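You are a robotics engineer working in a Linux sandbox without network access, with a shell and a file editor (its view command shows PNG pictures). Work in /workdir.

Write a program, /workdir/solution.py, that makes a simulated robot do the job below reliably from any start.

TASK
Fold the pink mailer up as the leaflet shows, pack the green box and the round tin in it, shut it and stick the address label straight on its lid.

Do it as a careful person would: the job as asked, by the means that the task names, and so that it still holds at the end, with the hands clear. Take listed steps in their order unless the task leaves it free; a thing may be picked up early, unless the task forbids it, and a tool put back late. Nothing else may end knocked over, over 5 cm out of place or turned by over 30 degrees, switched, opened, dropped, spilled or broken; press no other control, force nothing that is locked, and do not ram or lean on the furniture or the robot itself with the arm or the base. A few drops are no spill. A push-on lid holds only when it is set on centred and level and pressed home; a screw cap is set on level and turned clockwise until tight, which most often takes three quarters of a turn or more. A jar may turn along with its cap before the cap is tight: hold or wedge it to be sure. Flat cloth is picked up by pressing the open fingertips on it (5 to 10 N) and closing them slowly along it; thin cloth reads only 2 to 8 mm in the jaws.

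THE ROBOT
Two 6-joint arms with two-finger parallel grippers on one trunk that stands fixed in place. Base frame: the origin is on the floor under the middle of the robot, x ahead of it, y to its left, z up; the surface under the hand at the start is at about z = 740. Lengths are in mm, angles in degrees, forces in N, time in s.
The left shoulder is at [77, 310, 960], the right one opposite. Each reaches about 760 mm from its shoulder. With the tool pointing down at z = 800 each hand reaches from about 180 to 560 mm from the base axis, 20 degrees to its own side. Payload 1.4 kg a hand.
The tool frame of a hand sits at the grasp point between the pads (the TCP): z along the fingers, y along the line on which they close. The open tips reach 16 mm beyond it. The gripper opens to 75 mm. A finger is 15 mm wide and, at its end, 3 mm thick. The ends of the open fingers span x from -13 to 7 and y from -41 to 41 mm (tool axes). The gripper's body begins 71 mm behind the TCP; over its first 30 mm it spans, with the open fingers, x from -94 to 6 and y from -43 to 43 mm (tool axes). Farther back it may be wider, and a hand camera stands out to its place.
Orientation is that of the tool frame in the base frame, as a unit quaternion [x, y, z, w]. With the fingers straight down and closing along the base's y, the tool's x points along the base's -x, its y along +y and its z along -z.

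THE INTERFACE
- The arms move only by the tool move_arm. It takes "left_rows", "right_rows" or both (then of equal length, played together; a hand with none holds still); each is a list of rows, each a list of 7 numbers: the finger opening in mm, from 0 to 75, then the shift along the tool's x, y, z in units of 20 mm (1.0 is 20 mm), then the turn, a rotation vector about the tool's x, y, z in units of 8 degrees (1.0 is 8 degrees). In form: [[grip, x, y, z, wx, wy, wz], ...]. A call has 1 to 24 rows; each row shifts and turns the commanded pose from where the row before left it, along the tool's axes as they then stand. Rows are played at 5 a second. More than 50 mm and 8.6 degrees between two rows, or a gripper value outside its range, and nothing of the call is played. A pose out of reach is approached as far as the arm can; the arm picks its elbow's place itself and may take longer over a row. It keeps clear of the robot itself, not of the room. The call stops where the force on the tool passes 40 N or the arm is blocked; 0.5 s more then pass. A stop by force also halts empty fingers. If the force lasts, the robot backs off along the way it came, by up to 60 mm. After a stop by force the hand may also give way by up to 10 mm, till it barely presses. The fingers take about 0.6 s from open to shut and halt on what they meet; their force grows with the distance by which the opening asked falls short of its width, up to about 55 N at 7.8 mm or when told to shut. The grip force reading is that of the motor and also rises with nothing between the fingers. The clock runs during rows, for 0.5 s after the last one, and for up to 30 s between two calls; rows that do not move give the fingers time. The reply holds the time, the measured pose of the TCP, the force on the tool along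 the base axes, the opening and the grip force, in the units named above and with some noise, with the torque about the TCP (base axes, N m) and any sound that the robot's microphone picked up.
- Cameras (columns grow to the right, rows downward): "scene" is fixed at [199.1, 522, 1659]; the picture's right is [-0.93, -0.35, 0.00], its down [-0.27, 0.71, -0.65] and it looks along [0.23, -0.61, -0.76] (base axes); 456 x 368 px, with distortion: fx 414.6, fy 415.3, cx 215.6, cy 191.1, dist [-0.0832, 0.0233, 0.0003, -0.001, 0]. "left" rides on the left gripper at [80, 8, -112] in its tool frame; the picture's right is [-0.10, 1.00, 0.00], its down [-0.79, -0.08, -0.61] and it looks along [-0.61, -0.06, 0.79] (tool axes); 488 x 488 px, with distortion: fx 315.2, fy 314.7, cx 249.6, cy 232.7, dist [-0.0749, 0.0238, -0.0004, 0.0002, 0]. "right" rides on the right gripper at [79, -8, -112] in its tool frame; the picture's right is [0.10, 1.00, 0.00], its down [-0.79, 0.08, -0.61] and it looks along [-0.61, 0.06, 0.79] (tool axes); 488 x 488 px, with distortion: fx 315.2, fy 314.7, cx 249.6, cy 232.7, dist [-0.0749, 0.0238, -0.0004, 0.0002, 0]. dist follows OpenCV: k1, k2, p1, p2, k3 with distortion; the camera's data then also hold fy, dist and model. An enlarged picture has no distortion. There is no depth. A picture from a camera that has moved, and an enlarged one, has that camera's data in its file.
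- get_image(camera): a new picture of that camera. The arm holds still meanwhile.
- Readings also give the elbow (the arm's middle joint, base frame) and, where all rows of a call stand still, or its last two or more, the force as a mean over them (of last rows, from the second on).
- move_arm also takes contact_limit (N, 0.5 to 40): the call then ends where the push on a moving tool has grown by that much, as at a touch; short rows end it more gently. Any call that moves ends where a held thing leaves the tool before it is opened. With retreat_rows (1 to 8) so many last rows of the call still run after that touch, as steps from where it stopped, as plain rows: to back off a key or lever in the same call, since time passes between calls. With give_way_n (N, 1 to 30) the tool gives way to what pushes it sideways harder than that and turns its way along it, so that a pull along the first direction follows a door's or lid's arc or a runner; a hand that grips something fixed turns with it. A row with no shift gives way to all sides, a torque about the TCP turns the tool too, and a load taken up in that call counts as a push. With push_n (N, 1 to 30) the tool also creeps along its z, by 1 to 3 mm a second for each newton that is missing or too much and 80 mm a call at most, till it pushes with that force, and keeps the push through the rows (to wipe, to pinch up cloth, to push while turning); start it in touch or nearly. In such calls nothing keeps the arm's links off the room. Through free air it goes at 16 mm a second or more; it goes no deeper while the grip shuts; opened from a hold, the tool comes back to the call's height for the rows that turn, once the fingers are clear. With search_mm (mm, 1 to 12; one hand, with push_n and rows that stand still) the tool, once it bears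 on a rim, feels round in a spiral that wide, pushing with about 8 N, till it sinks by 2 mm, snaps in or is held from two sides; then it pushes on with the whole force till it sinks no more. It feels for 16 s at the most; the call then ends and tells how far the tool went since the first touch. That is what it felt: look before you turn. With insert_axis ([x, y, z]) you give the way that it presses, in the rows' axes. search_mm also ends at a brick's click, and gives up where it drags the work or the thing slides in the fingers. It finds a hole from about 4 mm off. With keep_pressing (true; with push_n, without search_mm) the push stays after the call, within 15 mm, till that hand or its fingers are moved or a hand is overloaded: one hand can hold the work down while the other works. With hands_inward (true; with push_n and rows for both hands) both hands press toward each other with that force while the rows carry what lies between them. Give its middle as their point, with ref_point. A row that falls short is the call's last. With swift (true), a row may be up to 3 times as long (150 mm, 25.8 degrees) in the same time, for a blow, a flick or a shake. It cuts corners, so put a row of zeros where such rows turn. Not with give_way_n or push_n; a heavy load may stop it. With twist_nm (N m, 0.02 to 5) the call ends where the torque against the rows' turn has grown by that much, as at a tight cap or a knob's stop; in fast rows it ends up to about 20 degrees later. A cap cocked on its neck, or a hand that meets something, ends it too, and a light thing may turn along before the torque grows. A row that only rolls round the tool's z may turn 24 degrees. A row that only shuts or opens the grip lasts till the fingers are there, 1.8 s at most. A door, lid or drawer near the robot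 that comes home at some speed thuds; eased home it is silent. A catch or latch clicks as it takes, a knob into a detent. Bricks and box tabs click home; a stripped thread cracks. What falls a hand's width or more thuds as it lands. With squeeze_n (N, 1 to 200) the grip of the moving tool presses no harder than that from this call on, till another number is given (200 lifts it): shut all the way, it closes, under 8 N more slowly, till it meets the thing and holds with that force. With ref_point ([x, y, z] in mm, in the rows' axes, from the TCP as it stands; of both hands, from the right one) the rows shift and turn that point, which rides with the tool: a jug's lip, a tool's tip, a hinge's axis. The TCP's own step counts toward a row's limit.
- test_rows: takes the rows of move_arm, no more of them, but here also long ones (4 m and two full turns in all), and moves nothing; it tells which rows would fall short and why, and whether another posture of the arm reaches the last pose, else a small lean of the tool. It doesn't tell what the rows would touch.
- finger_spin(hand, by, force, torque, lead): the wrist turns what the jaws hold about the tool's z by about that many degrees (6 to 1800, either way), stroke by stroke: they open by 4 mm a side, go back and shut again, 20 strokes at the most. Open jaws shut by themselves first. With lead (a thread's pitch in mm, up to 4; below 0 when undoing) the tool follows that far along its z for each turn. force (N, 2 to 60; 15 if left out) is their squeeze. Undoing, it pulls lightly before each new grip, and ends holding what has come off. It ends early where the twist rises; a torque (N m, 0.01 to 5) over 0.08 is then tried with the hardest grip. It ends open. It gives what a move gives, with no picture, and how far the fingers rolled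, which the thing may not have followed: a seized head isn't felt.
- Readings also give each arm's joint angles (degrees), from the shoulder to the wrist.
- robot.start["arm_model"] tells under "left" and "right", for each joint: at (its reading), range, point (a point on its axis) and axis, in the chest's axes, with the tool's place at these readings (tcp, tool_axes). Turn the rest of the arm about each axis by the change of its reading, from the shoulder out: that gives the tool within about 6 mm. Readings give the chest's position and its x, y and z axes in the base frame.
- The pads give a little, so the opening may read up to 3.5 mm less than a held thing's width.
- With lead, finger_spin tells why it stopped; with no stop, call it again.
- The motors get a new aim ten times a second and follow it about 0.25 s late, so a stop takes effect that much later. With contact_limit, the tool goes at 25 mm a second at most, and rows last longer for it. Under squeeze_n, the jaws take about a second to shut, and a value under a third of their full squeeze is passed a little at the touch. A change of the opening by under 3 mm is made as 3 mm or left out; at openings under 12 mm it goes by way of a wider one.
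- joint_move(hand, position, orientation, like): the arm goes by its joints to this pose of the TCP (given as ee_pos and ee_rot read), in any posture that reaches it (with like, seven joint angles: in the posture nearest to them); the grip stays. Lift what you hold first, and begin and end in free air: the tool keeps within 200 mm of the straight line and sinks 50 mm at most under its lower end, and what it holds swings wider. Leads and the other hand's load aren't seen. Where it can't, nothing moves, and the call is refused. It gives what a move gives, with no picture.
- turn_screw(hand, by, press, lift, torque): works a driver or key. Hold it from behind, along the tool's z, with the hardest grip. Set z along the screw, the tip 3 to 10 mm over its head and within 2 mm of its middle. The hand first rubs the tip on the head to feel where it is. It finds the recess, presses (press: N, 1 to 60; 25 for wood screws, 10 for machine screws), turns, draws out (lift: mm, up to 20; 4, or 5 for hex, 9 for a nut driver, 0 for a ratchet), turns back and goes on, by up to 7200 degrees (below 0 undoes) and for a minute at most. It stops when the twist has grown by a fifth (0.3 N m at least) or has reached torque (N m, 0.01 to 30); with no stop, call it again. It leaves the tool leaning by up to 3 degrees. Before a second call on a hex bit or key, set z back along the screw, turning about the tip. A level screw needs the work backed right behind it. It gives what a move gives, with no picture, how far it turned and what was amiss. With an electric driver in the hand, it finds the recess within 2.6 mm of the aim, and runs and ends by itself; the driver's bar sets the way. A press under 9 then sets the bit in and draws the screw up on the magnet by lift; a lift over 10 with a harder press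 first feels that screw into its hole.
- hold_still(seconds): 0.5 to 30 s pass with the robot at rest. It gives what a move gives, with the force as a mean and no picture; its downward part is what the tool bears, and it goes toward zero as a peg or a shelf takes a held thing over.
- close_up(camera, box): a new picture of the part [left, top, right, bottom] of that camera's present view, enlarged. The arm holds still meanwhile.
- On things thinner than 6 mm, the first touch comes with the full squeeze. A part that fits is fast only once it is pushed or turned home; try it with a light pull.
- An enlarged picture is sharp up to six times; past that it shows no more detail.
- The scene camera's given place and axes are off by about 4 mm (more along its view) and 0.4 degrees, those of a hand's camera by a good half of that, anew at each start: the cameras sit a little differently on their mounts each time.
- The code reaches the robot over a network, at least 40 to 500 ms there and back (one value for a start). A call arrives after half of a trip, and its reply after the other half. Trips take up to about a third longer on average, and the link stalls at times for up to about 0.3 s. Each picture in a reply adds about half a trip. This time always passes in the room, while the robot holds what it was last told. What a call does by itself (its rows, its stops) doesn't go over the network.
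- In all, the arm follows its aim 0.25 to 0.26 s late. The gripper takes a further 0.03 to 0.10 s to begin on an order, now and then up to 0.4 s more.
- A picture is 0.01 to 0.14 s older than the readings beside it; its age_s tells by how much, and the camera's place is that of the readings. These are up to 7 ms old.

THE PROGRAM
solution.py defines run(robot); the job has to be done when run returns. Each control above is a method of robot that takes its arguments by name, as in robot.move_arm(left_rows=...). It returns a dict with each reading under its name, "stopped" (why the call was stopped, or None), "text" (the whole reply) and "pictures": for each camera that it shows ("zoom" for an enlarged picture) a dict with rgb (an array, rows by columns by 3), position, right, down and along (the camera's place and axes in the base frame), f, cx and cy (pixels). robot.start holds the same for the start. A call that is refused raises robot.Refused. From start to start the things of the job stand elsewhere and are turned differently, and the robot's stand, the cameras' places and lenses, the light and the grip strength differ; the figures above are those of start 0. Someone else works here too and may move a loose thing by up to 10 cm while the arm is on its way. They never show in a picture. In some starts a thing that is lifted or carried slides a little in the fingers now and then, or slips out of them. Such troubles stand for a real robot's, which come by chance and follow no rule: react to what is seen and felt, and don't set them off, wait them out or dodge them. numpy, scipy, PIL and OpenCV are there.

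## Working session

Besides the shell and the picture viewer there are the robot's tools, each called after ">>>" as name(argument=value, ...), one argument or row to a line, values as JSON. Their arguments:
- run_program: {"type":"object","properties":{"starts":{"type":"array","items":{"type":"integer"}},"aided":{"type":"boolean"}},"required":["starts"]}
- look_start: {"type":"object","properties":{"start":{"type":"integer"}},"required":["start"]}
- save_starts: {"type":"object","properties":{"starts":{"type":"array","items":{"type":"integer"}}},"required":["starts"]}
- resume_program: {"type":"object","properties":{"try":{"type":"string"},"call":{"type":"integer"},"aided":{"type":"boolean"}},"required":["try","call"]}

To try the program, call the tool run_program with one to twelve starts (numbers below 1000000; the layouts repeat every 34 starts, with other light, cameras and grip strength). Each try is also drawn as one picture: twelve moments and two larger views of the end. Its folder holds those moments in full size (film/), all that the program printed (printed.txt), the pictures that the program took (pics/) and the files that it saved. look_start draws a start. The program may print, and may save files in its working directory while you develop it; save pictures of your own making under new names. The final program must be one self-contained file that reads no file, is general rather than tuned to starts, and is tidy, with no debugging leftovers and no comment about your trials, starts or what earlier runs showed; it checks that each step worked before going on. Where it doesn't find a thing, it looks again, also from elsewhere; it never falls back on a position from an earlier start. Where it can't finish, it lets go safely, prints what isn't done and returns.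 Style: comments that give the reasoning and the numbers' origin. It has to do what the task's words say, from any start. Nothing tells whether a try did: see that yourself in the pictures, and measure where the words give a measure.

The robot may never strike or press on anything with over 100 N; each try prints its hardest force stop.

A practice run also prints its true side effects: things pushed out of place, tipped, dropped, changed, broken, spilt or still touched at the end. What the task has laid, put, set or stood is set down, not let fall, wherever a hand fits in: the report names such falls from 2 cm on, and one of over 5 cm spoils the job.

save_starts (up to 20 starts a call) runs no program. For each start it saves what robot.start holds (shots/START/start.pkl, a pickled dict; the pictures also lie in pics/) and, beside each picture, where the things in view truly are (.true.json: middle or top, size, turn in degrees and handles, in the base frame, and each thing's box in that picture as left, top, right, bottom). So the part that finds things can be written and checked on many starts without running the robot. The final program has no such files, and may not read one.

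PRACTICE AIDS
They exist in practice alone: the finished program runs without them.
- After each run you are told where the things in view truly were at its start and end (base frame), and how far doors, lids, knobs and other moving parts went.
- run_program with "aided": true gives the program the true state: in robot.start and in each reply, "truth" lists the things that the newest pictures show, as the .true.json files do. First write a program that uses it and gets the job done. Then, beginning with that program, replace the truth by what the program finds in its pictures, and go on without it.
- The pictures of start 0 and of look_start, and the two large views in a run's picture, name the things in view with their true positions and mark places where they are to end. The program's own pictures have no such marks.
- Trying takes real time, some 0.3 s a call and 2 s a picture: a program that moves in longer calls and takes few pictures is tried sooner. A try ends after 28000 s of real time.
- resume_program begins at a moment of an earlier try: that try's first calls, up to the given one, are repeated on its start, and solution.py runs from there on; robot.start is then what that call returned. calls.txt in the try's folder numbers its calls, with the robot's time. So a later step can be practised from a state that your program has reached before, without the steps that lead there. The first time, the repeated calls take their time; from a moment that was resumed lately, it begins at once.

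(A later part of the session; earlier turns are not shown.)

```bash
cd /workdir; cat src/c_model.py src/d_see.py
```

```text
# ---------------------------------------------------------------------------- the mailer
# Its own axes: u runs towards the lid, v to the left, z up, from the table under the base's middle.

CARD = 2.8  # thickness of the board


class Panel:
    """A convex piece of the flat blank, hinged to its parent along a line through `hinge`."""

    def __init__(self, parent, hinge, out, outline):
        self.parent, self.hinge, self.out = parent, vec(*hinge, CARD / 2), vec(*out, 0)
        self.axis = cross(self.out, UP)
        corners = np.c_[outline, np.full(len(outline), CARD / 2)]
        if cross(corners, np.roll(corners, -1, 0))[:, 2].sum() < 0:
            corners = corners[::-1]
        sides = np.roll(corners, -1, 0) - corners
        self.corners, self.normals = corners, unit(cross(sides, UP))
        self.offsets = (corners * self.normals).sum(1)
        steps = [(k, (np.arange(n) + 0.5) / n) for k, n in enumerate(np.round(norm(sides) / 6).astype(int)) if n]
        self.rim = np.vstack([corners[k] + np.outer(f, sides[k]) for k, f in steps])
        self.rim_normals = np.vstack([np.tile(self.normals[k], (len(f), 1)) for k, f in steps])
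        face = grid(np.arange(-108, 270, 18), np.arange(-207, 210, 18), [CARD / 2])
        self.face = face[self.beside(face) < -2]

    def beside(self, points):
        """How far points of the flat blank lie outside this panel."""
        return (points @ self.normals.T - self.offsets).max(-1)


def blank():
    """The panels, measured on pictures of the flat blank."""
    def both(half):
        return half + [(u, -v) for u, v in half[::-1]]

    rounding = [(250 + 18.5 * cosd(a), 54 + 18.5 * sind(a)) for a in np.linspace(90, 0, 5)]
    panels = {
        "base": Panel(None, (0, 0), (1, 0), both([(-54, 88.3), (54, 88.3)])),
        "front": Panel("base", (-54, 0), (-1, 0), both([(-111.5, 85.3), (-54, 85.3)])),
        "back": Panel("base", (54, 0), (1, 0), both([(54, 85.3), (111.8, 85.3)])),
        "lid": Panel("back", (112, 0), (1, 0), both([(112, 77.5), (216, 77.5)])),
        "tuck": Panel("lid", (216, 0), (1, 0), both([(216, 72.5)] + rounding)),
    }
    ear = [(57, 85.3), (57, 131), (61, 135), (94.5, 135), (108.5, 110.3), (110.3, 85.3)]
    wing = [(114, 77.5), (119, 92), (126, 102), (136, 110.5), (159, 126), (193, 126), (209, 77.5)]
    for side, s in SIGN.items():
        for name, parent, crease, outline in (
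                ("front ear", "front", 85, [(-u, v) for u, v in ear]),
                ("back ear", "back", 85, ear),
                ("wing", "lid", 77, wing),
                ("outer", "base", 88.3, [(-55.5, 88.3), (-55.5, 146.3), (55.5, 146.3), (55.5, 88.3)]),
                ("top", side + " outer", 146.3, [(-51.2, 146.3), (-51, 153.1), (51, 153.1), (51.2, 146.3)]),
                ("inner", side + " top", 153.1, [(-51, 153.1), (-48.4, 209.4), (48.4, 209.4), (51, 153.1)])):
            panels[f"{side} {name}"] = Panel(parent, (0, s * crease), (0, s), [(u, s * v) for u, v in outline])
    for name, panel in panels.items():
        # A rim point is on a cut edge unless the panel's parent or child goes on from there.
        kin = [p for n, p in panels.items() if n == panel.parent or p.parent == name]
        panel.cut = np.min([p.beside(panel.rim + panel.rim_normals) for p in kin], 0) > 0
        panel.line = [name] + (panels[panel.parent].line if panel.parent else [])
    return panels


PANELS = blank()


class Mailer:
    """Where the mailer's base lies, and how far each crease is folded (degrees from flat)."""

    def __init__(self, origin, R, folds=None):
        self.origin, self.R = np.array(origin, float), R
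        self.folds = {name: 0.0 for name in PANELS} | (folds or {})
        self.yaw = atand(R[1, 0], R[0, 0])
        # For each panel (R, t), which take a point of the flat blank to where it now is.
        self.frames = {}
        creases = turn([panel.axis * self.folds[name] for name, panel in PANELS.items()])
        for (name, panel), crease in zip(PANELS.items(), creases):
            Q, t = self.frames.get(panel.parent, (R, self.origin))
            self.frames[name] = Q @ crease, t + (Q - Q @ crease) @ panel.hinge

    def folded(self, folds):
        return Mailer(self.origin, self.R, self.folds | folds)

    def placed(self, x, y, yaw):
        return Mailer((x, y, TABLE), rz(yaw), self.folds)

    @property
    def place(self):
        return vec(*self.origin[:2], self.yaw)

    def at(self, *point):
        return self.origin + self.R @ point

    def spot(self, name, u, v):
        """Where this point of the flat blank now is."""
        R, t = self.frames[name]
        return R @ [u, v, CARD / 2] + t

    def points(self, kind):
        """All the panels' rim or face points."""
        return np.vstack([getattr(PANELS[name], kind) @ R.T + t for name, (R, t) in self.frames.items()])

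    def gap(self, spheres):
        gaps = []
        for name, (R, t) in self.frames.items():
            p = (spheres[..., :3] - t) @ R
            gaps.append(np.hypot(np.maximum(PANELS[name].beside(p), 0), p[..., 2] - CARD / 2) - spheres[..., 3])
        return np.min(gaps, 0).min(-1) - CARD / 2

    def hits(self, eye, points):
        """For each panel and point: how far before the point the ray from the eye meets the panel
        (below 0: behind the point; NaN: it misses)."""
        out = []
        for name, (R, t) in self.frames.items():
            start, way = (eye - t) @ R, (points - eye) @ R
            share = (CARD / 2 + np.sign(start[2]) * CARD / 2 - start[2]) / (way[:, 2] + 1e-9)
            inside = (PANELS[name].beside(start + share[:, None] * way) < 0) & (share > 0)
            out.append(np.where(inside, (1 - share) * norm(way), np.nan))
        return np.array(out)

    def edges(self, eye):
        """Where pink ends, seen from the eye: along the silhouette, and on both sides of a cut edge,
        whose flutes are cream. Gives points, ways out of the pink, and each one's panel number."""
        rim, out, face, cut, owner = (np.concatenate(part) for part in zip(*[
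            (p.rim @ R.T + t, p.rim_normals @ R.T, np.tile(R[:, 2], (len(p.rim), 1)), p.cut, np.full(len(p.rim), k))
            for k, (p, (R, t)) in enumerate(zip(PANELS.values(), self.frames.values()))]))
        sight = unit(eye - rim)
        facing = (face * sight).sum(1)
        near = rim + face * np.sign(facing)[:, None] * CARD / 2
        far = 2 * rim - near
        across = unit(cross(cross(face, out), sight))
        across *= np.sign((across * out).sum(1))[:, None]
        others = np.arange(len(PANELS))[:, None] != owner
        shown = ~((self.hits(eye, near) > 2) & others).any(0) & (np.abs(facing) > 0.2)
        cream = cut & ((out * sight).sum(1) > 0.45)
        beyond = np.where(others, self.hits(eye, np.where(cream[:, None], far, near) + 2.5 * across), np.nan)
        backed, covered = np.isfinite(beyond).any(0), (beyond > -2.5).any(0)
        first, second = shown & (cream | ~backed) & ~covered, shown & cream & backed & ~covered
        return (np.vstack([near[first], far[second]]), np.vstack([across[first], -across[second]]),
                np.r_[owner[first], owner[second]])


# ---------------------------------------------------------------------------- seeing

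def sample(image, pixels, outside=0.0):
    return map_coordinates(image, np.moveaxis(pixels[..., ::-1], -1, 0), order=1, cval=outside)


def pick(mask, pixels):
    """The mask's values at the nearest pixels; 0 outside the picture."""
    k = (pixels + 1.5).clip(0, np.array(mask.shape[::-1]) + 1).astype(int)
    return np.pad(mask, 1)[k[..., 1], k[..., 0]]


class View:
    """A picture, the place of its camera, and the robot's spheres that may hide things in it."""

    def __init__(self, picture, robot):
        self.rgb = np.asarray(picture["rgb"])
        self.eye = np.array(picture["position"], float)
        self.R = Rotation.from_matrix(np.array([picture[k] for k in ("right", "down", "along")]).T).as_matrix()
        self.focal = vec(picture["f"], picture.get("fy", picture["f"]))
        self.middle = vec(picture["cx"], picture["cy"])
        self.dist = np.array(picture.get("dist", np.zeros(5)), float)
        self.robot = robot
        # Red plus blue over green tells the board from the table, the wall and white paper
        # in any light: it reads 0.19 to 0.35 of red plus green on the board and under 0.06 on those.
        # In an overexposed picture red cannot pass 255, which leaves less of the difference.
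        r, g, b = cv2.split(cv2.GaussianBlur(self.rgb.astype(np.float32), (0, 0), 0.7))
        self.tint = r + b - 2 * g
        room = 0.62 * np.maximum(255 - g, 9)
        self.pink = (self.tint > np.minimum(0.115 * (r + g), room)) & (r - g > np.minimum(18, room)) & (b > 0.8 * g)
        # The gripper, the stand and the feeder are nearly black, and may hide the board's edge.
        dark = cv2.erode((np.maximum(r, g) < 85).astype(np.uint8), np.ones((5, 5)))
        self.dark = cv2.dilate(dark, np.ones((13, 13))) > 0
        self.border = None

    def project(self, points):
        d = (points - self.eye) @ self.R
        xy = (d[..., :2] / np.maximum(d[..., 2:], 1e-3)).clip(-1.5, 1.5)
        k1, k2, p1, p2, _ = self.dist
        r2 = (xy ** 2).sum(-1, keepdims=True)
        xy = xy * (1 + k1 * r2 + k2 * r2 ** 2 + 2 * (xy @ [p2, p1])[..., None]) + r2 * [p2, p1]
        return xy * self.focal + self.middle

    def onto(self, pixels, z):
        """The points at height z that these pixels show."""
        xy = cv2.undistortPoints(((pixels - self.middle) / self.focal).reshape(-1, 1, 2), np.eye(3), self.dist)
        rays = np.c_[xy[:, 0], np.ones(len(xy))] @ self.R.T
        return self.eye + rays * (z - self.eye[2]) / np.minimum(rays[:, 2:], -1e-3)

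    def within(self, pixels):
        return ((pixels > 3) & (pixels < np.array(self.rgb.shape[1::-1]) - 4)).all(-1)

    def sees(self, points, margin=5):
        """Which points are in the picture, and not behind the robot or within margin of its outline."""
        rays, centres = points - self.eye, self.robot[:, :3] - self.eye
        along = unit(rays) @ centres.T
        near = (centres ** 2).sum(1) - along ** 2 < (self.robot[:, 3] + margin * np.minimum(along / 200, 1)) ** 2
        pixels = self.project(points)
        return self.within(pixels) & ~pick(self.dark, pixels) & ~(near & (along > 25) & (along < norm(rays)[:, None] + 5)).any(1)

    def contour(self):
        """The border of the pink, to a part of a pixel: points and ways out of it."""
        if self.border is None:
            mask = self.pink.astype(np.uint8)
            pixels = np.argwhere((mask > cv2.erode(mask, cv2.getStructuringElement(cv2.MORPH_CROSS, (3, 3)))) & ~self.dark)[:, ::-1]
            soft = cv2.GaussianBlur(mask.astype(np.float32), (0, 0), 1.3)
            ways = -unit(np.stack([cv2.Sobel(soft, -1, *d)[pixels[:, 1], pixels[:, 0]] for d in ((1, 0), (0, 1))], -1))
            steps = np.arange(-2.5, 3.6, 0.5)
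            profile = sample(self.tint, pixels[:, None] + steps[:, None] * ways[:, None])
            fall = profile[:, :-2] - profile[:, 2:]
            weight = np.maximum(fall - 0.5 * fall.max(1, keepdims=True), 1e-6)
            points = pixels + (weight @ steps[1:-1] / weight.sum(1))[:, None] * ways
            self.border = np.vstack([points, [-1e3, -1e3]]), np.vstack([ways, [1, 0]])
        return self.border


def search(views, mailer, places):
    """Of these places (x, y, yaw), the one where the most of the mailer falls on pink."""
    local = (mailer.points("face") - mailer.origin) @ mailer.R
    points = local @ inverse(rz(places[:, 2])) + np.c_[places[:, :2], np.full(len(places), mailer.origin[2])][:, None]
    score = np.zeros(len(places))
    for view in views:
        # A miss counts double, unless the robot may be in the way there.
        value = np.where(view.pink, 1, -2).astype(np.int8)
        hidden = view.dark.astype(np.uint8)
        for pixel, depth, radius in zip(view.project(view.robot[:, :3]), (view.robot[:, :3] - view.eye) @ view.R[:, 2], view.robot[:, 3]):
            if depth > 25:
                cv2.circle(hidden, pixel.astype(int).tolist(), int(view.focal[0] * (radius + 4) / depth), 1, -1)
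        score += pick(np.where((hidden > 0) & ~view.pink, 0, value), view.project(points)).sum(1)
    return mailer.placed(*places[score.argmax()])


def around(place, reach, step, swing, turn_step):
    shifts = np.arange(-reach, reach + 0.1, step)
    return place + grid(shifts, shifts, np.arange(-swing, swing + 0.1, turn_step))


def fit(views, guess, loose=None, free=(8, 8, 0.3, 0.1, 0.1, 4), gates=(12, 9, 6, 4, 3, 2, 1.5)):
    """Moves the model until its edges lie on those in the pictures. `free` is how far the guess may
    be off (shift, then turn, along x, y, z), `loose` the same for named creases; edges are matched
    within the gates (mm). The result has `support`, the share of its visible edges that was found,
    `found`, their number, and `doubt`, the covariance of the pose and those creases."""
    loose = loose or {}
    prior = 1 / np.r_[free, list(loose.values())] ** 2
    moves = np.array([[name in panel.line for name in loose] for panel in PANELS.values()]).reshape(len(PANELS), -1)
    x, mailer = np.zeros(len(prior)), guess
    for gate in gates:
        normal, pull, misses = np.diag(prior), -prior * x, []
        for view in views:
            points, ways, owner = mailer.edges(view.eye)
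            keep = view.sees(points)
            points, ways, owner = points[keep], ways[keep], owner[keep]
            pixels = view.project(points)
            step = view.project(points + ways) - pixels
            scale, (border, border_ways) = norm(step), view.contour()
            # Nearest in place and direction: a quarter turn counts like twice the gate.
            weight = 1.4 * gate * (np.median(scale) if len(scale) else 1)
            far, nearest = cKDTree(np.c_[border, weight * border_ways]).query(np.c_[pixels, weight * unit(step)])
            slope = np.stack([((view.project(points + d) - pixels) * border_ways[nearest]).sum(1) for d in np.eye(3)], -1)
            slope = np.maximum((slope * ways).sum(1), 0.3 * scale)
            miss = ((border[nearest] - pixels) * border_ways[nearest]).sum(1) / slope
            miss = np.where(far < 1.6 * gate * scale + 1.5, miss, 99)
            columns = [ways, np.radians(cross(points - mailer.origin, ways))]
            for k, name in enumerate(loose):
                R, t = mailer.frames[name]
                lever = cross(points - R @ PANELS[name].hinge - t, ways) @ (R @ PANELS[name].axis)
                columns.append(np.radians(lever * moves[owner, k])[:, None])
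            J = np.hstack(columns)
            trust = np.maximum(1 - (miss / (1.6 * gate)) ** 2, 0) ** 2 / (0.7 + gate / 4) ** 2
            normal, pull = normal + (J.T * trust) @ J, pull + J.T @ (trust * miss)
            misses.append(miss)
        x = x + np.linalg.solve(normal, pull)
        mailer = Mailer(guess.origin + x[:3], turn(x[3:6]) @ guess.R,
                        guess.folds | {name: guess.folds[name] + d for name, d in zip(loose, x[6:])})
    misses = np.abs(np.concatenate(misses))
    mailer.found = (misses < 1.6).sum()
    mailer.support, mailer.doubt = mailer.found / max(len(misses), 1), np.linalg.inv(normal)
    return mailer
```

```bash
cd /workdir; cat src/e_hands.py src/f_calibrate.py src/g_bench.py
```

```text
# ---------------------------------------------------------------------------- moving

class At:
    """A point of a hand's way: the middle between the fingertips, the tool's axes, the opening, and
    the force (N) and torque (N mm) that the fingertips are to exert there."""

    def __init__(self, tip, R, grip, push=(0, 0, 0), twist=(0, 0, 0)):
        self.tip, self.R, self.grip = np.array(tip, float), R, grip
        self.push, self.twist = np.array(push, float), np.array(twist, float)

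    def but(self, **changes):
        return At(**vars(self) | changes)

    def off(self, *shift, out=0.0, grip=None):
        """Without force, shifted, and drawn back along the fingers by `out`."""
        return At(self.tip + (shift or 0) - out * self.R[:, 2], self.R, self.grip if grip is None else grip)

    def into(self, side, origin, yaw):
        """A point of a left hand's way in a thing's own axes, as this hand's in the base frame."""
        mirror = np.diag([1, SIGN[side], 1])
        M = rz(yaw) @ mirror
        return At(origin + M @ self.tip, M @ self.R @ mirror, self.grip, M @ self.push, SIGN[side] * M @ self.twist)

    def towards(self, goal, share):
        a, b = vars(self), vars(goal)
        return At(R=self.R @ turn(share * turn_of(self.R.T @ goal.R)), **{k: a[k] + share * (b[k] - a[k]) for k in a if k != "R"})


def stack(way, name):
    return np.array([getattr(at, name) for at in way], float)


class Track:
    """One row for each way point, with the joint angles to command there."""

    def __init__(self, arm, way, rests=None):
        rests = arm.solve(stack(way, "tip"), stack(way, "R")) if rests is None else rests
        self.way, self.aims = way, arm.allowed(rests + arm.lead(rests, stack(way, "push"), stack(way, "twist")))


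class Hands:
    """Moves both hands and takes their pictures, in true (calibrated) coordinates."""

    def __init__(self, robot):
        self.robot, self.reply, self.heard = robot, robot.start, ""
        self.arm = {side: Arm(robot.start, side) for side in SIDES}
        self.aim, self.goal = {}, {side: At(*self.pose(side), self.width(side)) for side in SIDES}
        self.anchor()

    def joints(self, side):
        return np.array(self.reply[side + "_joint angles"])[Arm.USED]

    def pose(self, side, q=None):
        p, R = self.arm[side].real(self.joints(side) if q is None else q)[:2]
        return p + TIP * R[:, 2], R

    def width(self, side):
        return float(self.reply[side + "_width"])

    def spheres(self, side):
        return arm_at(self.arm[side].real(self.joints(side)), self.width(side))

    def anchor(self):
        """Rows are steps from the last command, which is unknown at first and after a stop; a joint
        move to where each hand stands makes it known."""
        for side in SIDES:
            q = self.aim[side] = self.joints(side)
            self.goal[side] = At(*self.pose(side), self.goal[side].grip)
            p, R = self.arm[side].chain(q)[:2]
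            try:
                self.reply = self.robot.joint_move(hand=side, position=p.tolist(), like=np.insert(q, 2, 0).tolist(),
                                                   orientation=Rotation.from_matrix(R).as_quat().tolist())
            except self.robot.Refused:
                pass  # after a stop the command is the measured pose in any case

    def track(self, side, way, speed):
        """Straight lines through the way points. A newton moves the command by up to 7 mm, so a
        change of force is spread over several rows too."""
        rows, here = [], self.goal[side]
        for goal in way:
            n = int(np.ceil(max(norm(goal.tip - here.tip) / (0.2 * speed), norm(turn_of(here.R.T @ goal.R)) / 7,
                                norm(goal.push - here.push) / 2.5, 1) - 1e-3))
            rows += [here.towards(goal, (k + 1) / n) for k in range(n)]
            here = goal
        return Track(self.arm[side], rows)

    def play(self, tracks, **options):
        """Plays tracks for one hand or both together. Gives the number of rows that are left when
        the robot stops early, and why it did."""
        length = max(len(track.way) for track in tracks.values())
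        for first in range(0, length, 24):
            rows, numbers = {}, {}
            for side, track in tracks.items():
                k = numbers[side] = np.arange(first, min(first + 24, length)).clip(0, len(track.way) - 1)
                p, R = self.arm[side].chain(np.vstack([self.aim[side], track.aims[k]]))[:2]
                back = inverse(R[:-1])
                rows[side + "_rows"] = np.c_[stack(track.way, "grip")[k].clip(0, 75), apply(back, np.diff(p, axis=0)) / 20,
                                             turn_of(back @ R[1:]) / 8]
            steps = np.vstack(list(rows.values()))
            if norm(steps[:, 1:4]).max() > 2.45 or norm(steps[:, 4:]).max() > 1.06:
                options = options | {"swift": True}
            try:
                self.reply = self.robot.move_arm(**{name: r.tolist() for name, r in rows.items()}, **options)
            except self.robot.Refused as why:
                return length - first, str(why)
            self.heard += "".join(re.findall(r"heard:.*", self.reply["text"]))
            for side, k in numbers.items():
                self.aim[side], self.goal[side] = tracks[side].aims[k[-1]], tracks[side].way[k[-1]]
            stop = re.search(r"(?:stopped in|out of reach).*?row (\d+).*", self.reply["text"])
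            if stop or self.reply["stopped"]:
                why = stop[0] if stop else self.reply["stopped"]
                self.anchor()
                return length - first - (int(stop[1]) - 1 if stop else 0), why
        return 0, None

    def wait(self, seconds):
        self.reply = self.robot.hold_still(seconds=seconds)

    def view(self, camera):
        """A new picture; a hand's camera gets its calibrated place."""
        view = View(self.robot.get_image(camera=camera)["pictures"][camera], np.vstack([self.spheres(side) for side in SIDES]))
        if camera in SIDES:
            view.side, view.joints = camera, self.joints(camera)
            p, R = self.arm[camera].chain(view.joints)[:2]
            view.mount = R.T @ (view.eye - p), R.T @ view.R
            view.eye, view.R = self.arm[camera].camera(view.joints, view.mount)
        return view


def calibrate(arms, sights, place):
    """Finds the arms' errors and the blank's place (x, y, yaw) with which all sights agree. A sight
    is a hand's view with the flat blank fitted to it. Gives the place and each sight's misfit."""
    usual, spread, n = np.tile(Arm.USUAL, 2), np.tile(Arm.SPREAD, 2), len(Arm.USUAL)
    # Besides the fit's own doubt, the joints repeat to about 0.4 mm and 0.1 degrees.
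    weights = np.array([np.linalg.cholesky(np.linalg.inv(blank.doubt + np.diag([0.16] * 3 + [0.01] * 3))).T for _, blank in sights])
    seen = np.array([(blank.origin - view.eye) @ view.R for view, blank in sights])
    turned = np.array([view.R.T @ blank.R for view, blank in sights])
    joints, *mounts = (np.array(part) for part in zip(*[(view.joints, *view.mount) for view, _ in sights]))
    own = [np.array([view.side == side for view, _ in sights]) for side in SIDES]

    def misfits(x):
        eye, R = np.zeros((len(sights), 3)), np.zeros((len(sights), 3, 3))
        for side, k, errors in zip(SIDES, own, np.split(usual + spread * x[3:], 2)):
            eye[k], R[k] = arms[side].camera(joints[k], [part[k] for part in mounts], errors)
        return apply(weights, np.c_[eye + apply(R, seen) - [*x[:2], TABLE], turn_of(R @ turned @ rz(-x[2]))])

    x = np.r_[place, (np.r_[arms["left"].errors, arms["right"].errors] - usual) / spread]
    trust = np.ones((len(sights), 1))
    for _ in range(3):  # a sight that disagrees with the rest loses its weight
        x = least_squares(lambda x: np.r_[(trust * misfits(x)).ravel(), x[3:]], x, method="lm", ftol=1e-3).x
        trust = 1 / np.hypot(1, norm(misfits(x)) / 5)[:, None]
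    for side, errors in zip(SIDES, np.split(usual + spread * x[3:], 2)):
        arms[side].errors = errors
    return x[:3], norm(misfits(x))


# ---------------------------------------------------------------------------- the bench

def chroma(view):
    """The logarithms of red and of blue over green; shade and exposure leave them alone."""
    c = np.log(cv2.GaussianBlur(view.rgb.astype(np.float32), (0, 0), 0.7) + 1)
    return c[..., [0, 2]] - c[..., 1:2]


def table_colour(views):
    """The table's chroma in one camera, taken from a band round the flat blank."""
    bands = []
    for view in views:
        away = cv2.distanceTransform((~view.pink).astype(np.uint8), cv2.DIST_L2, 3)
        bands.append(chroma(view)[(away > 6) & (away < 14) & ~view.dark & (view.rgb.max(-1) < 250)])
    return np.median(np.vstack(bands), 0)


def colour_masks(view, table):
    """Against the table's chroma, white and grey read (0.10, -0.09) and the green box (-0.3, -0.19)."""
    red, blue = np.moveaxis(chroma(view) - table, -1, 0)
    light = cv2.GaussianBlur(view.rgb[..., 1], (0, 0), 0.7).astype(float)
    bare = (np.hypot(red, blue) < 0.065) & (light > 85)
    level = np.median(light[bare]) if bare.sum() > 2000 else 1.05 * np.median(light[view.pink | (light > 120)])
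    pale = (red - blue > 0.085) & (red > 0) & (red < 0.25)
    # Blur gives the dark box's outermost pixel the colour of its brighter surroundings.
    green = cv2.dilate(((red + blue < -0.2) & (blue < -0.03) & (light > 12)).astype(np.uint8), np.ones((3, 3)))
    return {"bare": bare & (light > 0.6 * level), "dark": light < 0.7 * level, "green box": green,
            "tin": pale & (light > 0.55 * level), "label": pale & (light > min(1.02 * level, 235))}


BOX_CORNERS = grid([-0.5, 0.5], [-0.5, 0.5], [-0.5, 0.5])
ROUND = np.c_[cosd(np.arange(0, 360, 15)), sind(np.arange(0, 360, 15))]
# Each thing's size, the height of its middle over the table, and the corners of what shows of it
# (the tin's side mirrors the table, so only its lid counts).
THINGS = {"green box": (vec(106, 41, 18), 9, BOX_CORNERS),
          "tin": (vec(44, 44, 17), 8.5, np.c_[ROUND / 2, np.full(len(ROUND), 0.5)]),
          "label": (vec(80, 60, 0.3), 75.3, BOX_CORNERS)}


def spot(view, masks, name, floor=TABLE):
    """The patch of the thing's colour whose outline fits its shape best, as a Block; None if none fits
    to 2 mm. Outlines are compared by how far they reach in each of 24 directions."""
    size, height, corners = THINGS[name]
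    mask = cv2.morphologyEx(masks[name].astype(np.uint8), cv2.MORPH_OPEN, cv2.getStructuringElement(cv2.MORPH_ELLIPSE, (5, 5)))
    found = []
    for patch in cv2.findContours(mask, cv2.RETR_LIST, cv2.CHAIN_APPROX_NONE)[0]:
        pixels = patch[:, 0].astype(float)
        if len(pixels) < 40 or not view.within(pixels).all():
            continue
        middle, sides, yaw = cv2.minAreaRect(view.onto(pixels, floor + height + size[2] / 2)[:, :2].astype(np.float32))
        if not 0.75 < max(sides) / size[0] < 1.8 or not 0.75 < min(sides) / size[1] < 1.8:
            continue
        reach, scale = (pixels @ ROUND.T).max(0) + 0.5, norm(view.eye - [*middle, floor]) / view.focal[0]

        def misses(x):
            return scale * ((view.project(corners * size @ rz(x[2]).T + [*x[:2], floor + height]) @ ROUND.T).max(0) - reach)

        best = least_squares(misses, [*middle, yaw + 90 * (sides[0] < sides[1])], loss="soft_l1")
        block = Block((*best.x[:2], floor + height), wrap(best.x[2], 180), size)
        block.misfit, block.range = np.sqrt(np.mean(best.fun ** 2)), scale * view.focal[0]
        # Other white cards do not lie on a dark feeder.
        beside = view.project(block.centre + grid([10, 30, 50], [-42, 42], [0]) @ rz(block.yaw).T)
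        if block.misfit < 2 and (name != "label" or pick(masks["dark"], beside).mean() > 0.6):
            found.append(block)
    return min(found, key=lambda block: block.misfit, default=None)


class Bench:
    """What stands round the mailer: heights over a grid of the table, and a few known blocks."""

    CELL, CORNER, SHAPE = 10.0, vec(60, -700, TABLE), (85, 141, 40)
    CELLS = CORNER + CELL * grid(range(SHAPE[0]), range(SHAPE[1]), [0])

    def __init__(self, heights, edge=0.0):
        self.heights, self.edge, self.blocks = heights.reshape(self.SHAPE[:2]), edge, {}
        solid = self.CELL * np.arange(self.SHAPE[2]) < self.heights[..., None]
        self.field = self.CELL * (distance_transform_edt(~solid) - distance_transform_edt(solid).clip(1) + 0.5)

    def gap(self, spheres, skip=()):
        cells = np.moveaxis((spheres[..., :3] - self.CORNER) / self.CELL, -1, 0)
        gap = (map_coordinates(self.field, cells, order=1, mode="nearest") - spheres[..., 3]).min(-1)
        return np.min([gap] + [block.gap(spheres) for name, block in self.blocks.items() if name not in skip], 0)

    def note(self, name, block):
        self.blocks[name] = block
        if name == "label":  # it sticks out 25 mm from the top of its feeder
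            self.blocks["feeder"] = Block(block.at(43, 0, -38), block.yaw, (118, 120, 75))


def survey(views, masks, blank, things):
    """The bench as these views show it: there is free air along every ray that ends on bare table."""
    levels = np.arange(0, 101, 10)
    voxels = Bench.CELLS[:, None] + np.outer(levels, UP)
    flat = np.c_[Bench.CELLS, np.zeros(len(Bench.CELLS))][:, None]
    free, under = np.zeros(voxels.shape[:2], bool), blank.gap(flat) < 8
    for view, mask in zip(views, masks):
        # Opening the mask drops small blue patches, as on the leaflet; closing it drops the thin leads.
        bare = cv2.morphologyEx(mask["bare"].astype(np.uint8), cv2.MORPH_OPEN, np.ones((9, 9))) > 0
        free |= pick(bare, view.project(voxels)) & (norm(voxels - view.eye) < 3 * (view.eye[2] - voxels[..., 2]))
    clear = free[:, 0] | under
    for name, block in things.items():  # these have blocks of their own
        block = Block(block.at(43, 0, -75), block.yaw, (150, 150, 9)) if name == "label" else block
        clear |= block.gap(flat) < 25
    clear = clear.reshape(Bench.SHAPE[:2])
    x = Bench.CELLS[:, 0].reshape(clear.shape)
    edge = np.percentile(x[free[:, 0].reshape(clear.shape).argmax(0), 0][50:95], 20)
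    clear |= x < edge + 40
    heights = np.where(free.any(1), levels[free.argmax(1)], 110).reshape(clear.shape)
    # What hides the table's far side is taken for an easel that leans back at 65 degrees.
    behind = x - np.maximum.accumulate(np.where(clear, x, 0), 0)
    heights = np.where(heights > 100, np.where(x > 450, np.maximum(110, 20 + 2.2 * behind), 110), heights)
    bench = Bench(np.where(clear, 0, heights), edge)
    for name, block in things.items():
        bench.note(name, block)
    return bench
```

```bash
cd /workdir; cat src/h_ways.py src/i_worker.py src/j_planner.py
```

```text
# ---------------------------------------------------------------------------- the hands' ways
# All are given for the left hand in the mailer's axes; the right hand does the mirror image.
# A crease keeps only a little over half of the angle it was bent to, so each is bent well past
# where it is to stay, and held there some seconds.

def along(angle):
    """The direction this far up from the u axis."""
    return vec(cosd(angle), 0, sind(angle))


def aside(angle):
    """The direction this far up from the v axis."""
    return vec(0, cosd(angle), sind(angle))


def touch(point, R, grip, finger, push=(0, 0, 0)):
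    """One fingertip at the point: finger 1 is the rear or outer one, -1 the other."""
    arm = finger * grip / 2 * R[:, 1]
    return At(point - arm, R, grip, push, cross(arm, push))


BACK_CREASE, FRONT_CREASE, LID_CREASE = vec(54, 0, 1.4), vec(-54, 0, 1.4), vec(54, 0, 59.4)
WALL, LID = 58.0, 104.0  # height of the walls, length of the lid


def on_base(wall, press=0.0):
    """Holds the base down, clear of the other hand that raises this wall."""
    point, pitch, grip = ((-20, 65, -2), 30, 75) if wall == "back" else ((22, 58, -2), 42, 38)
    return At(point, held(90, pitch), grip, (0, 0, -press))


def pinch(wall, start):
    """Starts a crease in the flat blank. One fingertip presses the base, the other squeezes against
    the cut edge beyond the crease, and the hand leans over the first so that friction lifts the edge.
    Gives the hand's place with open jaws, the way out to the edge, the press, and the leaning way."""
    edge, bearing, pitch, most = ((109.7, 97), 14.7, 3, 44) if wall == "back" else ((-111.5, 68), 180, 14, 32)
    hinge, out, axis = PANELS[wall].hinge, PANELS[wall].out, PANELS[wall].axis
    across = rz(bearing)[:, 0]

    def rim(angle):
        return hinge + turn(axis * angle) @ (vec(*edge, CARD / 2) - hinge)

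    inner = vec(*rim(start)[:2], CARD) - 74.5 * across
    level = held(90 + wrap(bearing, 180), pitch)
    upright, above = turn(axis * -2) @ level, rim(start)[2] - 1.5
    middle, hold = inner + 37.5 * across - 4 * UP, -16 * UP - 3 * across
    way = []
    for angle in np.arange(start + 2, 135, 4.0):
        span = rim(angle) - inner
        tilt = atand(span[2], span @ out) - np.degrees(np.arcsin(above / np.hypot(span @ out, span[2])))
        if tilt > most:
            break
        Q = turn(axis * tilt)
        jaws = Q @ across * (span @ Q @ across) / 2
        lift = 2 * turn(axis * angle) @ UP
        way.append(At(inner + jaws - 2 * UP, Q @ upright, 30, hold, cross(-jaws, hold) + cross(span, lift)))
    return At(middle, turn(axis * -3) @ level, 75), across, At(middle, upright, 75, hold, cross(-25 * across, -16 * UP)), way


def behind_wing(start, back, force=1.5, gap=0.0):
    """The rear finger behind the lid's wing, which a started back crease has lifted off the table.
    Drawn forward it raises lid and back wall; the lid lags and its own crease gives 22 degrees."""
    depth = min(144 * sind(start), 42)
    lid = back + np.interp(back - start, [0, 33, 100], [0, 22, 33])
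    point = BACK_CREASE + WALL * along(back) + 86 * along(lid) + [gap, np.interp(back, [20, 50], [121, 100]), 0]
    depth = np.interp(back - start, [0, 5, 15, 40], [depth - 2, depth + 3, depth + 5, 32])
    return touch(point - depth * along(88), held(90, np.interp(back, [20, 50], [32, 45]), -2),
                 np.interp(back, [35, 65], [75, 45]), 1, (-force, 0, 0))


def on_lid(back, grip, lid=None, press=0.0, bend=0.0):
    """Astride the lid's middle, the back wall and the lid at these angles to the table; bend is the
    torque on the back crease (N mm)."""
    lid = back if lid is None else lid
    tip, push = BACK_CREASE + WALL * along(back) + 62 * along(lid) + [0, 62, 0], vec(0, 0, -press)
    return At(tip, held(90, 45, lid - 90), grip, push, cross(BACK_CREASE + [0, 20, 0] - tip, push) - [0, bend, 0])


def before_front(start, angle, force, gap=0.0):
    """The front finger's pad against the front wall's edge, and from 90 degrees on its tip on the wall."""
    depth = np.interp(angle, [min(start, 39), 40, 90], [min(57.5 * sind(start) + 1, 24), 16, 15])
    lean = np.interp(angle, [30, 80, 135], [-12, 0, 10])
    R, face = held(90, 35, -lean), along(90 - angle)
    way, finger = along(-lean), along(90 - lean)
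    point = FRONT_CREASE + [0, 35, 0] + 57.5 * along(180 - angle) - 1.4 * face - gap * way
    point -= depth * (finger if angle < 90 + lean else along(180 - angle))
    way = way + np.clip((face @ finger) / (face @ way), -0.8, 0.8) * finger  # friction carries the rest
    return touch(point, R, np.interp(angle, [40, 90], [50, 36]), -1, force * way / (way @ face))


def on_front(grip, press=0.0, angle=88):
    """Astride the upright front wall, near its top."""
    return At(FRONT_CREASE + [0, 45, 0] + 36 * along(180 - angle), held(90, 42, 90 - angle), grip, (0, 0, -press))


def behind_flap(flap, mailer, angle, force=0.0, gap=0.0):
    """The shut fingers behind an ear or the wing, 38 mm from its crease, to sweep it inward."""
    if flap == "wing":
        root, face, R = LID_CREASE + [0, 77, 55], along(180), held(90, 60)
    else:
        lean, back = np.interp(angle, [0, 70], [5, 0]), flap == "back ear"
        wall = mailer.folds["back"] if back else 180 - mailer.folds["front"]
        root = (BACK_CREASE + 10 * along(wall) if back else FRONT_CREASE + 14 * along(wall)) + [0, 85, 0]
        face, R = along(wall + (90 if back else -90)), held(90, 46 if back else 32, lean)
    out, way = face * sind(angle) + aside(0) * cosd(angle), face * cosd(angle) - aside(0) * sind(angle)
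    return At(root + 38 * out - (gap + np.interp(angle, [0, 45], [3.9, 6.4])) * way, R, 0, force * way * [1, 1, 0])


SIDE_CREASE = vec(0, 88.3, 1.4)


def outer_finger(v, z, lean, grip, push=(0, 0), u=-22, pitch=16, finger=1):
    """For the side wall the hand comes from the front and leans outward; push is inward and upward."""
    return touch(vec(u, v, z), held(180, pitch, -lean), grip, finger, (0, -push[0], push[1]))


def under_side(outer, reach, depth, lean, grip, force=0.0, **where):
    """The outer finger's pad under the side flap, `reach` from its crease, the tip `depth` further in."""
    point = SIDE_CREASE + reach * aside(outer) + 1.4 * aside(outer - 90) - depth * aside(max(outer, 90 - lean))
    return outer_finger(*point[1:], lean, grip, force * vec(sind(outer), cosd(outer)), **where)


def on_side(outer, top, grip, force=0.0, pitch=17):
    """Astride the side flap at the strip that becomes the wall's top."""
    tip = SIDE_CREASE + WALL * aside(outer) + 2.5 * aside(outer + top) - [24, 0, 0]
    return At(tip, held(180, pitch, outer + top - 90), grip, force * aside(outer - 90))


# The outer finger stands the outer wall up while the inner one bends the flap over into the box;
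# then the jaws close on both walls, and the inner wall's tabs go home in the base's slots.
ROLL_UP = [outer_finger(178, 120, 35, 10, finger=-1), outer_finger(180, 92, 42, 20, finger=-1),
           outer_finger(160, 66, 46, 40, finger=-1), outer_finger(153, 28, 46, 50),
           under_side(44, WALL, 15, 46, 50, 1), under_side(60, WALL, 12, 46, 50, 2),
           under_side(75, WALL, 11, 44, 50, 2.5, pitch=19), under_side(90, WALL, 10, 38, 48, 3, u=-16, pitch=21)]
ROLL_IN = [outer_finger(90, z, lean, grip, push, u=-16, pitch=21) for z, lean, grip, push in (
    (45, 20, 44, (2, -2)), (36, 8, 44, (1, -2)), (26, 0, 37, (0, -1.5)), (14, 0, 32, (0, 0)), (14, 0, 20, (0, 0)), (15, 0, 10, (0, 0)))]


def on_roll(z, grip, press=0.0):
    return At((-14, 85, z), held(180, 20), grip, (0, 0, -press))


def on_tuck(tuck, grip, press=0.0, share=0.0, pitch=15):
    """Astride the tuck flap of the upright lid. With share 1 the hand bends the tuck's crease with
    250 N mm, and leans on the lid so that the lid's own crease stays as it is."""
    lid = 90 + 6 * share
    ridge = LID_CREASE + [0, 26, 0] + LID * along(lid)
    tip, push = ridge + 35 * along(lid + tuck), -press * along(lid) - share * along(lid + 90)
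    return At(tip, held(90, pitch, lid + tuck - 90), grip, push, cross(ridge - tip, push) - [0, 250 * share, 0])


def over_ridge(lid, tuck, lean, grip, on_tuck=0.0, on_lid=0.0, squeezed=0.0, reach=36):
    """The jaws over the ridge between lid and tuck, the front fingertip on the tuck. It gives both
    creases these torques (N mm), until the jaws' squeeze takes the tuck's over (squeezed = 1)."""
    bearing = 90 + lid + tuck
    point = LID_CREASE + [0, 26, 0] + LID * along(90 + lid) + reach * along(bearing) + 1.4 * along(bearing - 90)
    across = on_tuck / reach
    lengthwise = (on_lid - across * (reach + LID * cosd(tuck))) / (LID * sind(max(tuck, 20)))
    at = touch(point, held(90, 15, lean), grip, -1, (1 - squeezed) * (across * along(bearing + 90) + lengthwise * along(bearing)))
    return at.but(push=at.push - UP * squeezed * on_lid / max(54 - at.tip[0], 40))


def atop_lid(lid, lean, grip, force):
    """The rear fingertip on the lid, 72 mm from its crease."""
    point = LID_CREASE + [0, 26, 0] + 72 * along(90 + lid) + 1.4 * along(lid)
    return touch(point, held(90, 15, lean), grip, 1, force * along(180 + lid))


# The tuck must point back at the lid by 115 degrees or so to pass inside the front wall.
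SHUTTING = [[over_ridge(6, 50, 0, 60, 60, 110), over_ridge(12, 62, 0, 60, 150, 200), over_ridge(18, 76, 0, 60, 230, 230),
             over_ridge(25, 95, -2, 52, 250, 250)],
            [over_ridge(28, 112, -2, 42, 220, 250, 0.5, 32)] + [over_ridge(34, 118, 2, 34, 220, 230, 1, 32)] * 2,
            [over_ridge(lid, tuck, lean, 34, 250, 200, 1, 32) for lid, tuck, lean in ((48, 118, 16), (60, 118, 28), (71, 116, 36))],
            [atop_lid(72, 25, 48, 3.5), atop_lid(74, 5, 60, 4), atop_lid(80, -4, 60, 4)], [atop_lid(90, -6, 60, 7)]]


def at_label(depth, z, grip, lean=60):
    """In the label's axes: the fingertips this far in from its near edge, the hand laid back."""
    return At((depth - 40, 0, z), held(90, 0, lean), grip)


# ---------------------------------------------------------------------------- getting about

def mirrored(side, az, pitch=0.0, lean=0.0):
    """held() for the left hand, or its mirror image for the right."""
    return held(SIGN[side] * az, pitch, SIGN[side] * lean)


def shortfall(value, wanted):
    return np.maximum(wanted - value, 0)


class Worker:
    """The hands, with what is known of the mailer and the bench, and safe ways to move them."""

    def __init__(self, robot):
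        self.hands, self.mailer = Hands(robot), None
        self.bench = Bench(np.full(len(Bench.CELLS), 90.0))
        self.load = {side: np.zeros((0, 4)) for side in SIDES}  # spheres of what a hand holds, in its axes

    def gaps(self, side, q, grip):
        """An arm's gaps to the table, the stand, the other arm, the bench's things and the mailer."""
        chain = self.hands.arm[side].real(q)
        load = self.load[side][:, :3] @ inverse(chain[1]) + chain[0][:, None]
        spheres = np.concatenate([hand_at(*chain[:2], grip), np.dstack([load, np.tile(self.load[side][:, 3], (len(q), 1))]),
                                  links_at(*chain)], 1)
        return np.stack([(spheres[..., 2] - spheres[..., 3]).min(1) - TABLE,
                         body_gap(arm_at(self.hands.arm[side].chain(q), grip)),
                         sphere_gap(spheres, self.hands.spheres(OTHER[side])) - 10,
                         self.bench.gap(spheres),
                         self.mailer.gap(spheres) if self.mailer else np.full(len(q), 99)], 1)

    def play(self, tracks, **options):
        """Plays tracks to their end. Card that springs out of the jaws stops a call like a thing that is
        lost; then both hands take their ways up again, and the pictures tell later what came of it."""
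        hands = self.hands
        for _ in range(4):
            ways = {side: tracks[side].way if side in tracks else [hands.goal[side]] for side in SIDES}
            left, why = hands.play(tracks, **options)
            if not why:
                return
            if "left the tool" not in why:
                break
            done = max(len(track.way) for track in tracks.values()) - left
            tracks = {side: hands.track(side, way[min(done, len(way) - 1):], 200) for side, way in ways.items()}
        raise Failed(why)

    def go(self, side, way, speed=120, **options):
        self.play({side: self.hands.track(side, way, speed)}, **options)

    def travel(self, side, goal):
        """Takes a hand through free air, by its joints: directly, or by a detour if that is clearer."""
        hands, arm, start = self.hands, self.hands.arm[side], self.hands.goal[side]
        best = None
        for x, y, z in ((0, 0, 0), (0, 0, 50), (0, 60, 40), (0, 0, 120), (0, 130, 70), (50, 60, 100), (-60, 60, 110),
                        (0, 70, 190), (0, 200, 140), (60, 0, 200)):
            detour = [start.off(x, SIGN[side] * y, z), goal.off(x, SIGN[side] * y, z)]
            for vias in ([detour[:1], detour[1:], detour] if z else [[]]):
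                way = [start] + vias + [goal]
                corners = arm.solve(stack(way, "tip"), stack(way, "R"))
                if vias and arm.margin(corners[1:-1]).min() < 2:
                    continue
                # A row takes at most 45 mm, or 11 degrees of a joint.
                steps = np.maximum(norm(np.diff(stack(way, "tip"), axis=0)) / 45, np.abs(np.diff(corners, axis=0)).max(1) / 11)
                marks = np.r_[0, np.cumsum(np.ceil(steps + 1e-3))]
                rows = np.arange(marks[-1] + 1)
                q = np.stack([np.interp(rows, marks, joint) for joint in corners.T], 1)
                grip = np.interp(rows, [0, marks[-1]], [start.grip, goal.grip])
                # 25 mm all round, but near its ends no more than they have.
                gaps = self.gaps(side, q, grip)
                wanted = np.minimum(np.minimum(gaps[0] + 5 * rows[:, None], gaps[-1] + 5 * rows[::-1, None]) - 3, 25)
                lack = shortfall(gaps, wanted).max()
                if best is None or len(rows) + 1.5 * lack < best[0]:
                    best = len(rows) + 1.5 * lack, lack, q[1:], grip[1:], shortfall(gaps, np.minimum(wanted, 0)).max()
            if best[1] < 4:
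                break
        _, _, q, grip, clash = best
        if clash > 5 or arm.margin(q[-1]) < 0:
            raise Failed(f"the {side} hand has no free way to {np.round(goal.tip)}")
        p, R = arm.real(q)[:2]
        self.play({side: Track(arm, [At(*pose) for pose in zip(p + TIP * R[..., 2], R, grip)][:-1] + [goal.off()], q)})

    def face(self, side, target, az, pitch, lean=0, distance=340):
        """Takes a hand to a free pose, as near to this one as may be, from which its camera sees the
        target. The gripper fills the picture's lower part, so the aim is 24 degrees off the tool's axis."""
        k = grid([0, -20, 20], [1, 0.6, 0.2], [1, 0.85, 1.2], [0, -60, 60], [0, 60, 120])
        R = mirrored(side, az + k[:, 0], pitch * k[:, 1], lean * k[:, 1])
        tips = target + np.c_[k[:, 3], SIGN[side] * k[:, 4], 0 * k[:, 4]]
        tips -= apply(R, vec(80, 0, -112 - TIP) + np.outer(distance * k[:, 2], [-0.41, 0, 0.91]))
        q = self.hands.arm[side].solve(tips, R)
        cost = np.abs(k - k[0]) @ [0.15, 10, 15, 0.06, 0.06] + 3 * shortfall(self.hands.arm[side].margin(q), 8)
        near = cost.argsort()[:60]
        lack = shortfall(self.gaps(side, q[near], np.full(len(near), 75.0)), 25).sum(1)
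        best = near[(cost[near] + 2 * lack).argmin()]
        with suppress(Failed):  # the view from where the hand gets to may still serve
            self.travel(side, At(tips[best], R[best], 75))

    def park(self, side):
        self.travel(side, At((270, 390 * SIGN[side], TABLE + 220), mirrored(side, 180, 8), 75))

    def find_blank(self):
        """Looks for the flat blank all over the bench with both hands' cameras, if need be from
        several places. Gives the sights that show it."""
        places = grid(np.arange(170, 500, 22), np.arange(-220, 240, 22), np.arange(-56, 57, 8))
        for x, y, az in ((300, 210, 105), (240, 230, 135), (370, 230, 95), (300, 330, 95)):
            for side in sorted(SIDES, key=lambda side: SIGN[side] * self.hands.goal[side].tip[1]):
                self.travel(side, At((x, SIGN[side] * y, TABLE + 230), mirrored(side, az, 10), 75))
            views = [self.hands.view(side) for side in SIDES]
            for view in views:
                self.mailer = search([view], Mailer((0, 0, TABLE), np.eye(3)), places)
                if self.sight(view)[1].support > 0.7:
                    return [self.sight(view) for view in views]
        raise Failed("the flat mailer is nowhere to be seen")

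    def sight(self, view):
        """A hand's view with the flat blank fitted to it, free in all six ways."""
        guess = search([view], self.mailer, around(self.mailer.place, 40, 8, 6, 3))
        return view, fit([view], guess, free=(25, 25, 25, 5, 5, 5), gates=(20, 16, 12, 9, 6, 4, 3, 2, 1.5))

    def settle(self, sights):
        """Calibrates the arms with these sights, and fits the blank to each of them anew."""
        place, misfits = calibrate(self.hands.arm, [s for s in sights if s[1].support > 0.6], self.mailer.place)
        self.mailer = self.mailer.placed(*place)
        for k, (view, _) in enumerate(sights):
            view.eye, view.R = self.hands.arm[view.side].camera(view.joints, view.mount)
            sights[k] = view, fit([view], self.mailer, free=(25, 25, 25, 5, 5, 5))
        for side in SIDES:
            self.hands.goal[side] = At(*self.hands.pose(side, self.hands.aim[side]), self.hands.goal[side].grip)
        return misfits

    def learn_arms(self):
        """The hands lie degrees off from where the motors read them. The flat blank is a pattern of known
        size, so views of it from postures like those of the work tell the joints' errors."""
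        hands, sights = self.hands, self.find_blank()
        self.settle(sights)
        self.bench = Bench(90 + 2 * ((Bench.CELLS - self.mailer.at(270, 0, 0)) @ self.mailer.R[:, 0]).clip(0))

        def watch(sides):
            for side in sides:
                self.face(side, self.mailer.at(30, 60 * SIGN[side], 0), 115, 18, distance=380)

        for side in SIDES:
            self.park(OTHER[side])
            for pose in ((90, 32, -28), (100, 3, -35), (60, 12, 5), (90, 32, 35), (100, 0, 45), (135, 10, 15),
                         (180, 8, 30), (185, 22, 0), (180, 12, -42)):
                self.face(side, self.mailer.at(45, 0, 0), *pose)
                sights.append(self.sight(hands.view(side)))
            self.settle(sights)
        self.park("right")
        watch(SIDES)
        sights += [self.sight(hands.view(side)) for side in SIDES]
        self.settle(sights)
        return sights, self.settle(sights)


# ---------------------------------------------------------------------------- choosing places

LOOSE = ("green box", "tin")


def level(places):
    """Origins on the table and yaws of places (x, y, yaw)."""
    return np.concatenate([places[..., :2], np.full(places.shape[:-1] + (1,), TABLE)], -1), places[..., 2]


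def balls(points, radius):
    return np.concatenate([points, np.full(points.shape[:-1] + (1,), radius)], -1)


class Planner(Worker):
    """Finds where the work can be done. Costs are squares of what is missing of a margin: 100 means
    that a joint is at its stop, or that the arm touches something."""

    def strain(self, side, at, skip=()):
        """The cost of a way point, or of a stack of them."""
        arm = self.hands.arm[side]
        q = arm.solve(at.tip, at.R, rounds=1)
        aim = q + arm.lead(q, at.push, at.twist)
        return (shortfall(np.minimum(arm.margin(q), arm.margin(aim)), 10) ** 2
                + shortfall(body_gap(arm_at(arm.chain(aim), at.grip)), 20) ** 2 / 4
                + shortfall(self.bench.gap(arm_at(arm.real(q), at.grip), skip), 20) ** 2 / 4)

    def outline(self, places):
        """Points of the mailer's rim if it stood at these places."""
        origins, yaws = level(places)
        rim = (self.mailer.points("rim")[::4] - self.mailer.origin) @ self.mailer.R
        return balls(rim @ inverse(rz(yaws)) + origins[..., None, :], 0)

    def place_costs(self, places, needs, skip):
        """`needs` lists (hand, way point) for the work to come."""
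        here, (origins, yaws) = self.mailer.place, level(places)
        cost = sum(self.strain(side, at.into(side, origins, yaws), skip) for side, at in needs)
        # On its way the mailer comes no nearer to anything than it is now, or than 12 mm.
        wanted = min(self.bench.gap(self.outline(here), skip), 12)
        for share, gap in ((0.3, wanted), (0.65, wanted), (1, 12)):
            cost += shortfall(self.bench.gap(self.outline(here + share * (places - here)), skip), gap) ** 2 / 2
        # The base, and the front wall while it lies flat, must have the table under them.
        front = 54 + 70 * cosd(self.mailer.folds["front"])
        cost += shortfall(places[:, 0] - front * cosd(yaws) - 88 * np.abs(sind(yaws)), self.bench.edge + 5) ** 2 / 4
        return cost + 0.04 * norm(places[:, :2] - here[:2]) + 0.1 * np.abs(yaws - here[2]) + (yaws / 12) ** 2

    def best_place(self, needs, skip=()):
        """The place for the mailer and its cost; it stays where it is unless a move gains something."""
        here = self.mailer.place
        staying = self.place_costs(here[None], needs, skip)[0]
        if staying < 8:
            return here, staying
        places = grid(np.arange(260, 420, 30), np.arange(-150, 151, 37.5), np.arange(-24, 25, 12))
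        for reach, swing in ((20, 8), (8, 3)):
            places = around(places[self.place_costs(places, needs, skip).argmin()], reach, reach, swing, swing)
        costs = self.place_costs(places, needs, skip)
        return (here, staying) if staying < costs.min() + 8 else (places[costs.argmin()], costs.min())

    def room(self, place, needs):
        """Spheres that fill what the mailer and the hands take up for this work."""
        here = self.mailer.place
        hands = [at.into(side, *level(place)) for side, at in needs]
        return np.vstack([self.outline(here + share * (place - here)) for share in (0.3, 0.65, 1)]
                         + [hand_at(at.tip - TIP * at.R[:, 2], at.R, at.grip) for at in hands])

    def best_slide(self, name, room):
        """How the left hand best slides a loose thing to where it is in easy reach and out of `room`:
        its fingertips' pose on top of the thing, and the shift."""
        block, shoulder = self.bench.blocks[name], self.hands.arm["left"].points[0]
        top = block.at(0, 0, block.size[2] / 2 - 2)
        shifts = np.c_[grid(np.arange(240, 560, 25), np.arange(100, 520, 25)), np.full(13 * 17, top[2])] - top
        body = balls(block.centre + np.outer([-0.5, 0, 0.5], rz(block.yaw)[:, 0]) * (block.size[0] - block.size[1]), 24)
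        cost = 0.03 * norm(shifts) + shortfall(440, norm((top + shifts - shoulder)[:, :2])) ** 2 / 25
        cost += shortfall(top[0] + shifts[:, 0], self.bench.edge + 70) ** 2 / 4
        for share in np.linspace(0.2, 1, 5):
            moved = body + balls(share * shifts, 0)[:, None]
            for gap, now in ((self.bench.gap(moved, [name]), self.bench.gap(body, [name])), (self.mailer.gap(moved), self.mailer.gap(body))):
                cost += shortfall(gap, 25 if share == 1 else min(now, 10)) ** 2 / 2
        cost += shortfall(sphere_gap(moved, room), 45) ** 2 / 8
        best = None
        for az, pitch in grid([110, 145, 180, 215], [5, 22, 40]):
            at = At(top, held(az, pitch), 22, (0, 0, -5))
            total = cost + self.strain("left", at, [name]) + self.strain("left", at.but(tip=top + shifts, R=np.tile(at.R, (len(shifts), 1, 1))), [name])
            if best is None or total.min() < best[0]:
                best = total.min(), at, shifts[total.argmin()]
        return best[1:]

    def best_grip(self, name):
        """The left hand's best pose for gripping a loose thing, its pitch, and its cost."""
        block = self.bench.blocks[name]
        bearings, pitches = ((block.yaw + vec(0, 180), [0, 10, 20, 30]) if name == "green box" else (np.arange(60, 271, 15), [20]))
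        ways = grid(bearings, pitches)
        at = At(np.tile([*block.centre[:2], TABLE + 4], (len(ways), 1)), held(*ways.T), 66)
        cost = self.strain("left", at, [name]) + self.strain("left", at.but(tip=at.tip + 70 * UP), [name]) + 0.2 * ways[:, 1]
        cost += shortfall(self.mailer.gap(hand_at(at.tip - TIP * at.R[..., 2], at.R, at.grip)), 10) ** 2
        k = cost.argmin()
        return At(at.tip[k], at.R[k], at.grip), ways[k, 1], cost[k]
```

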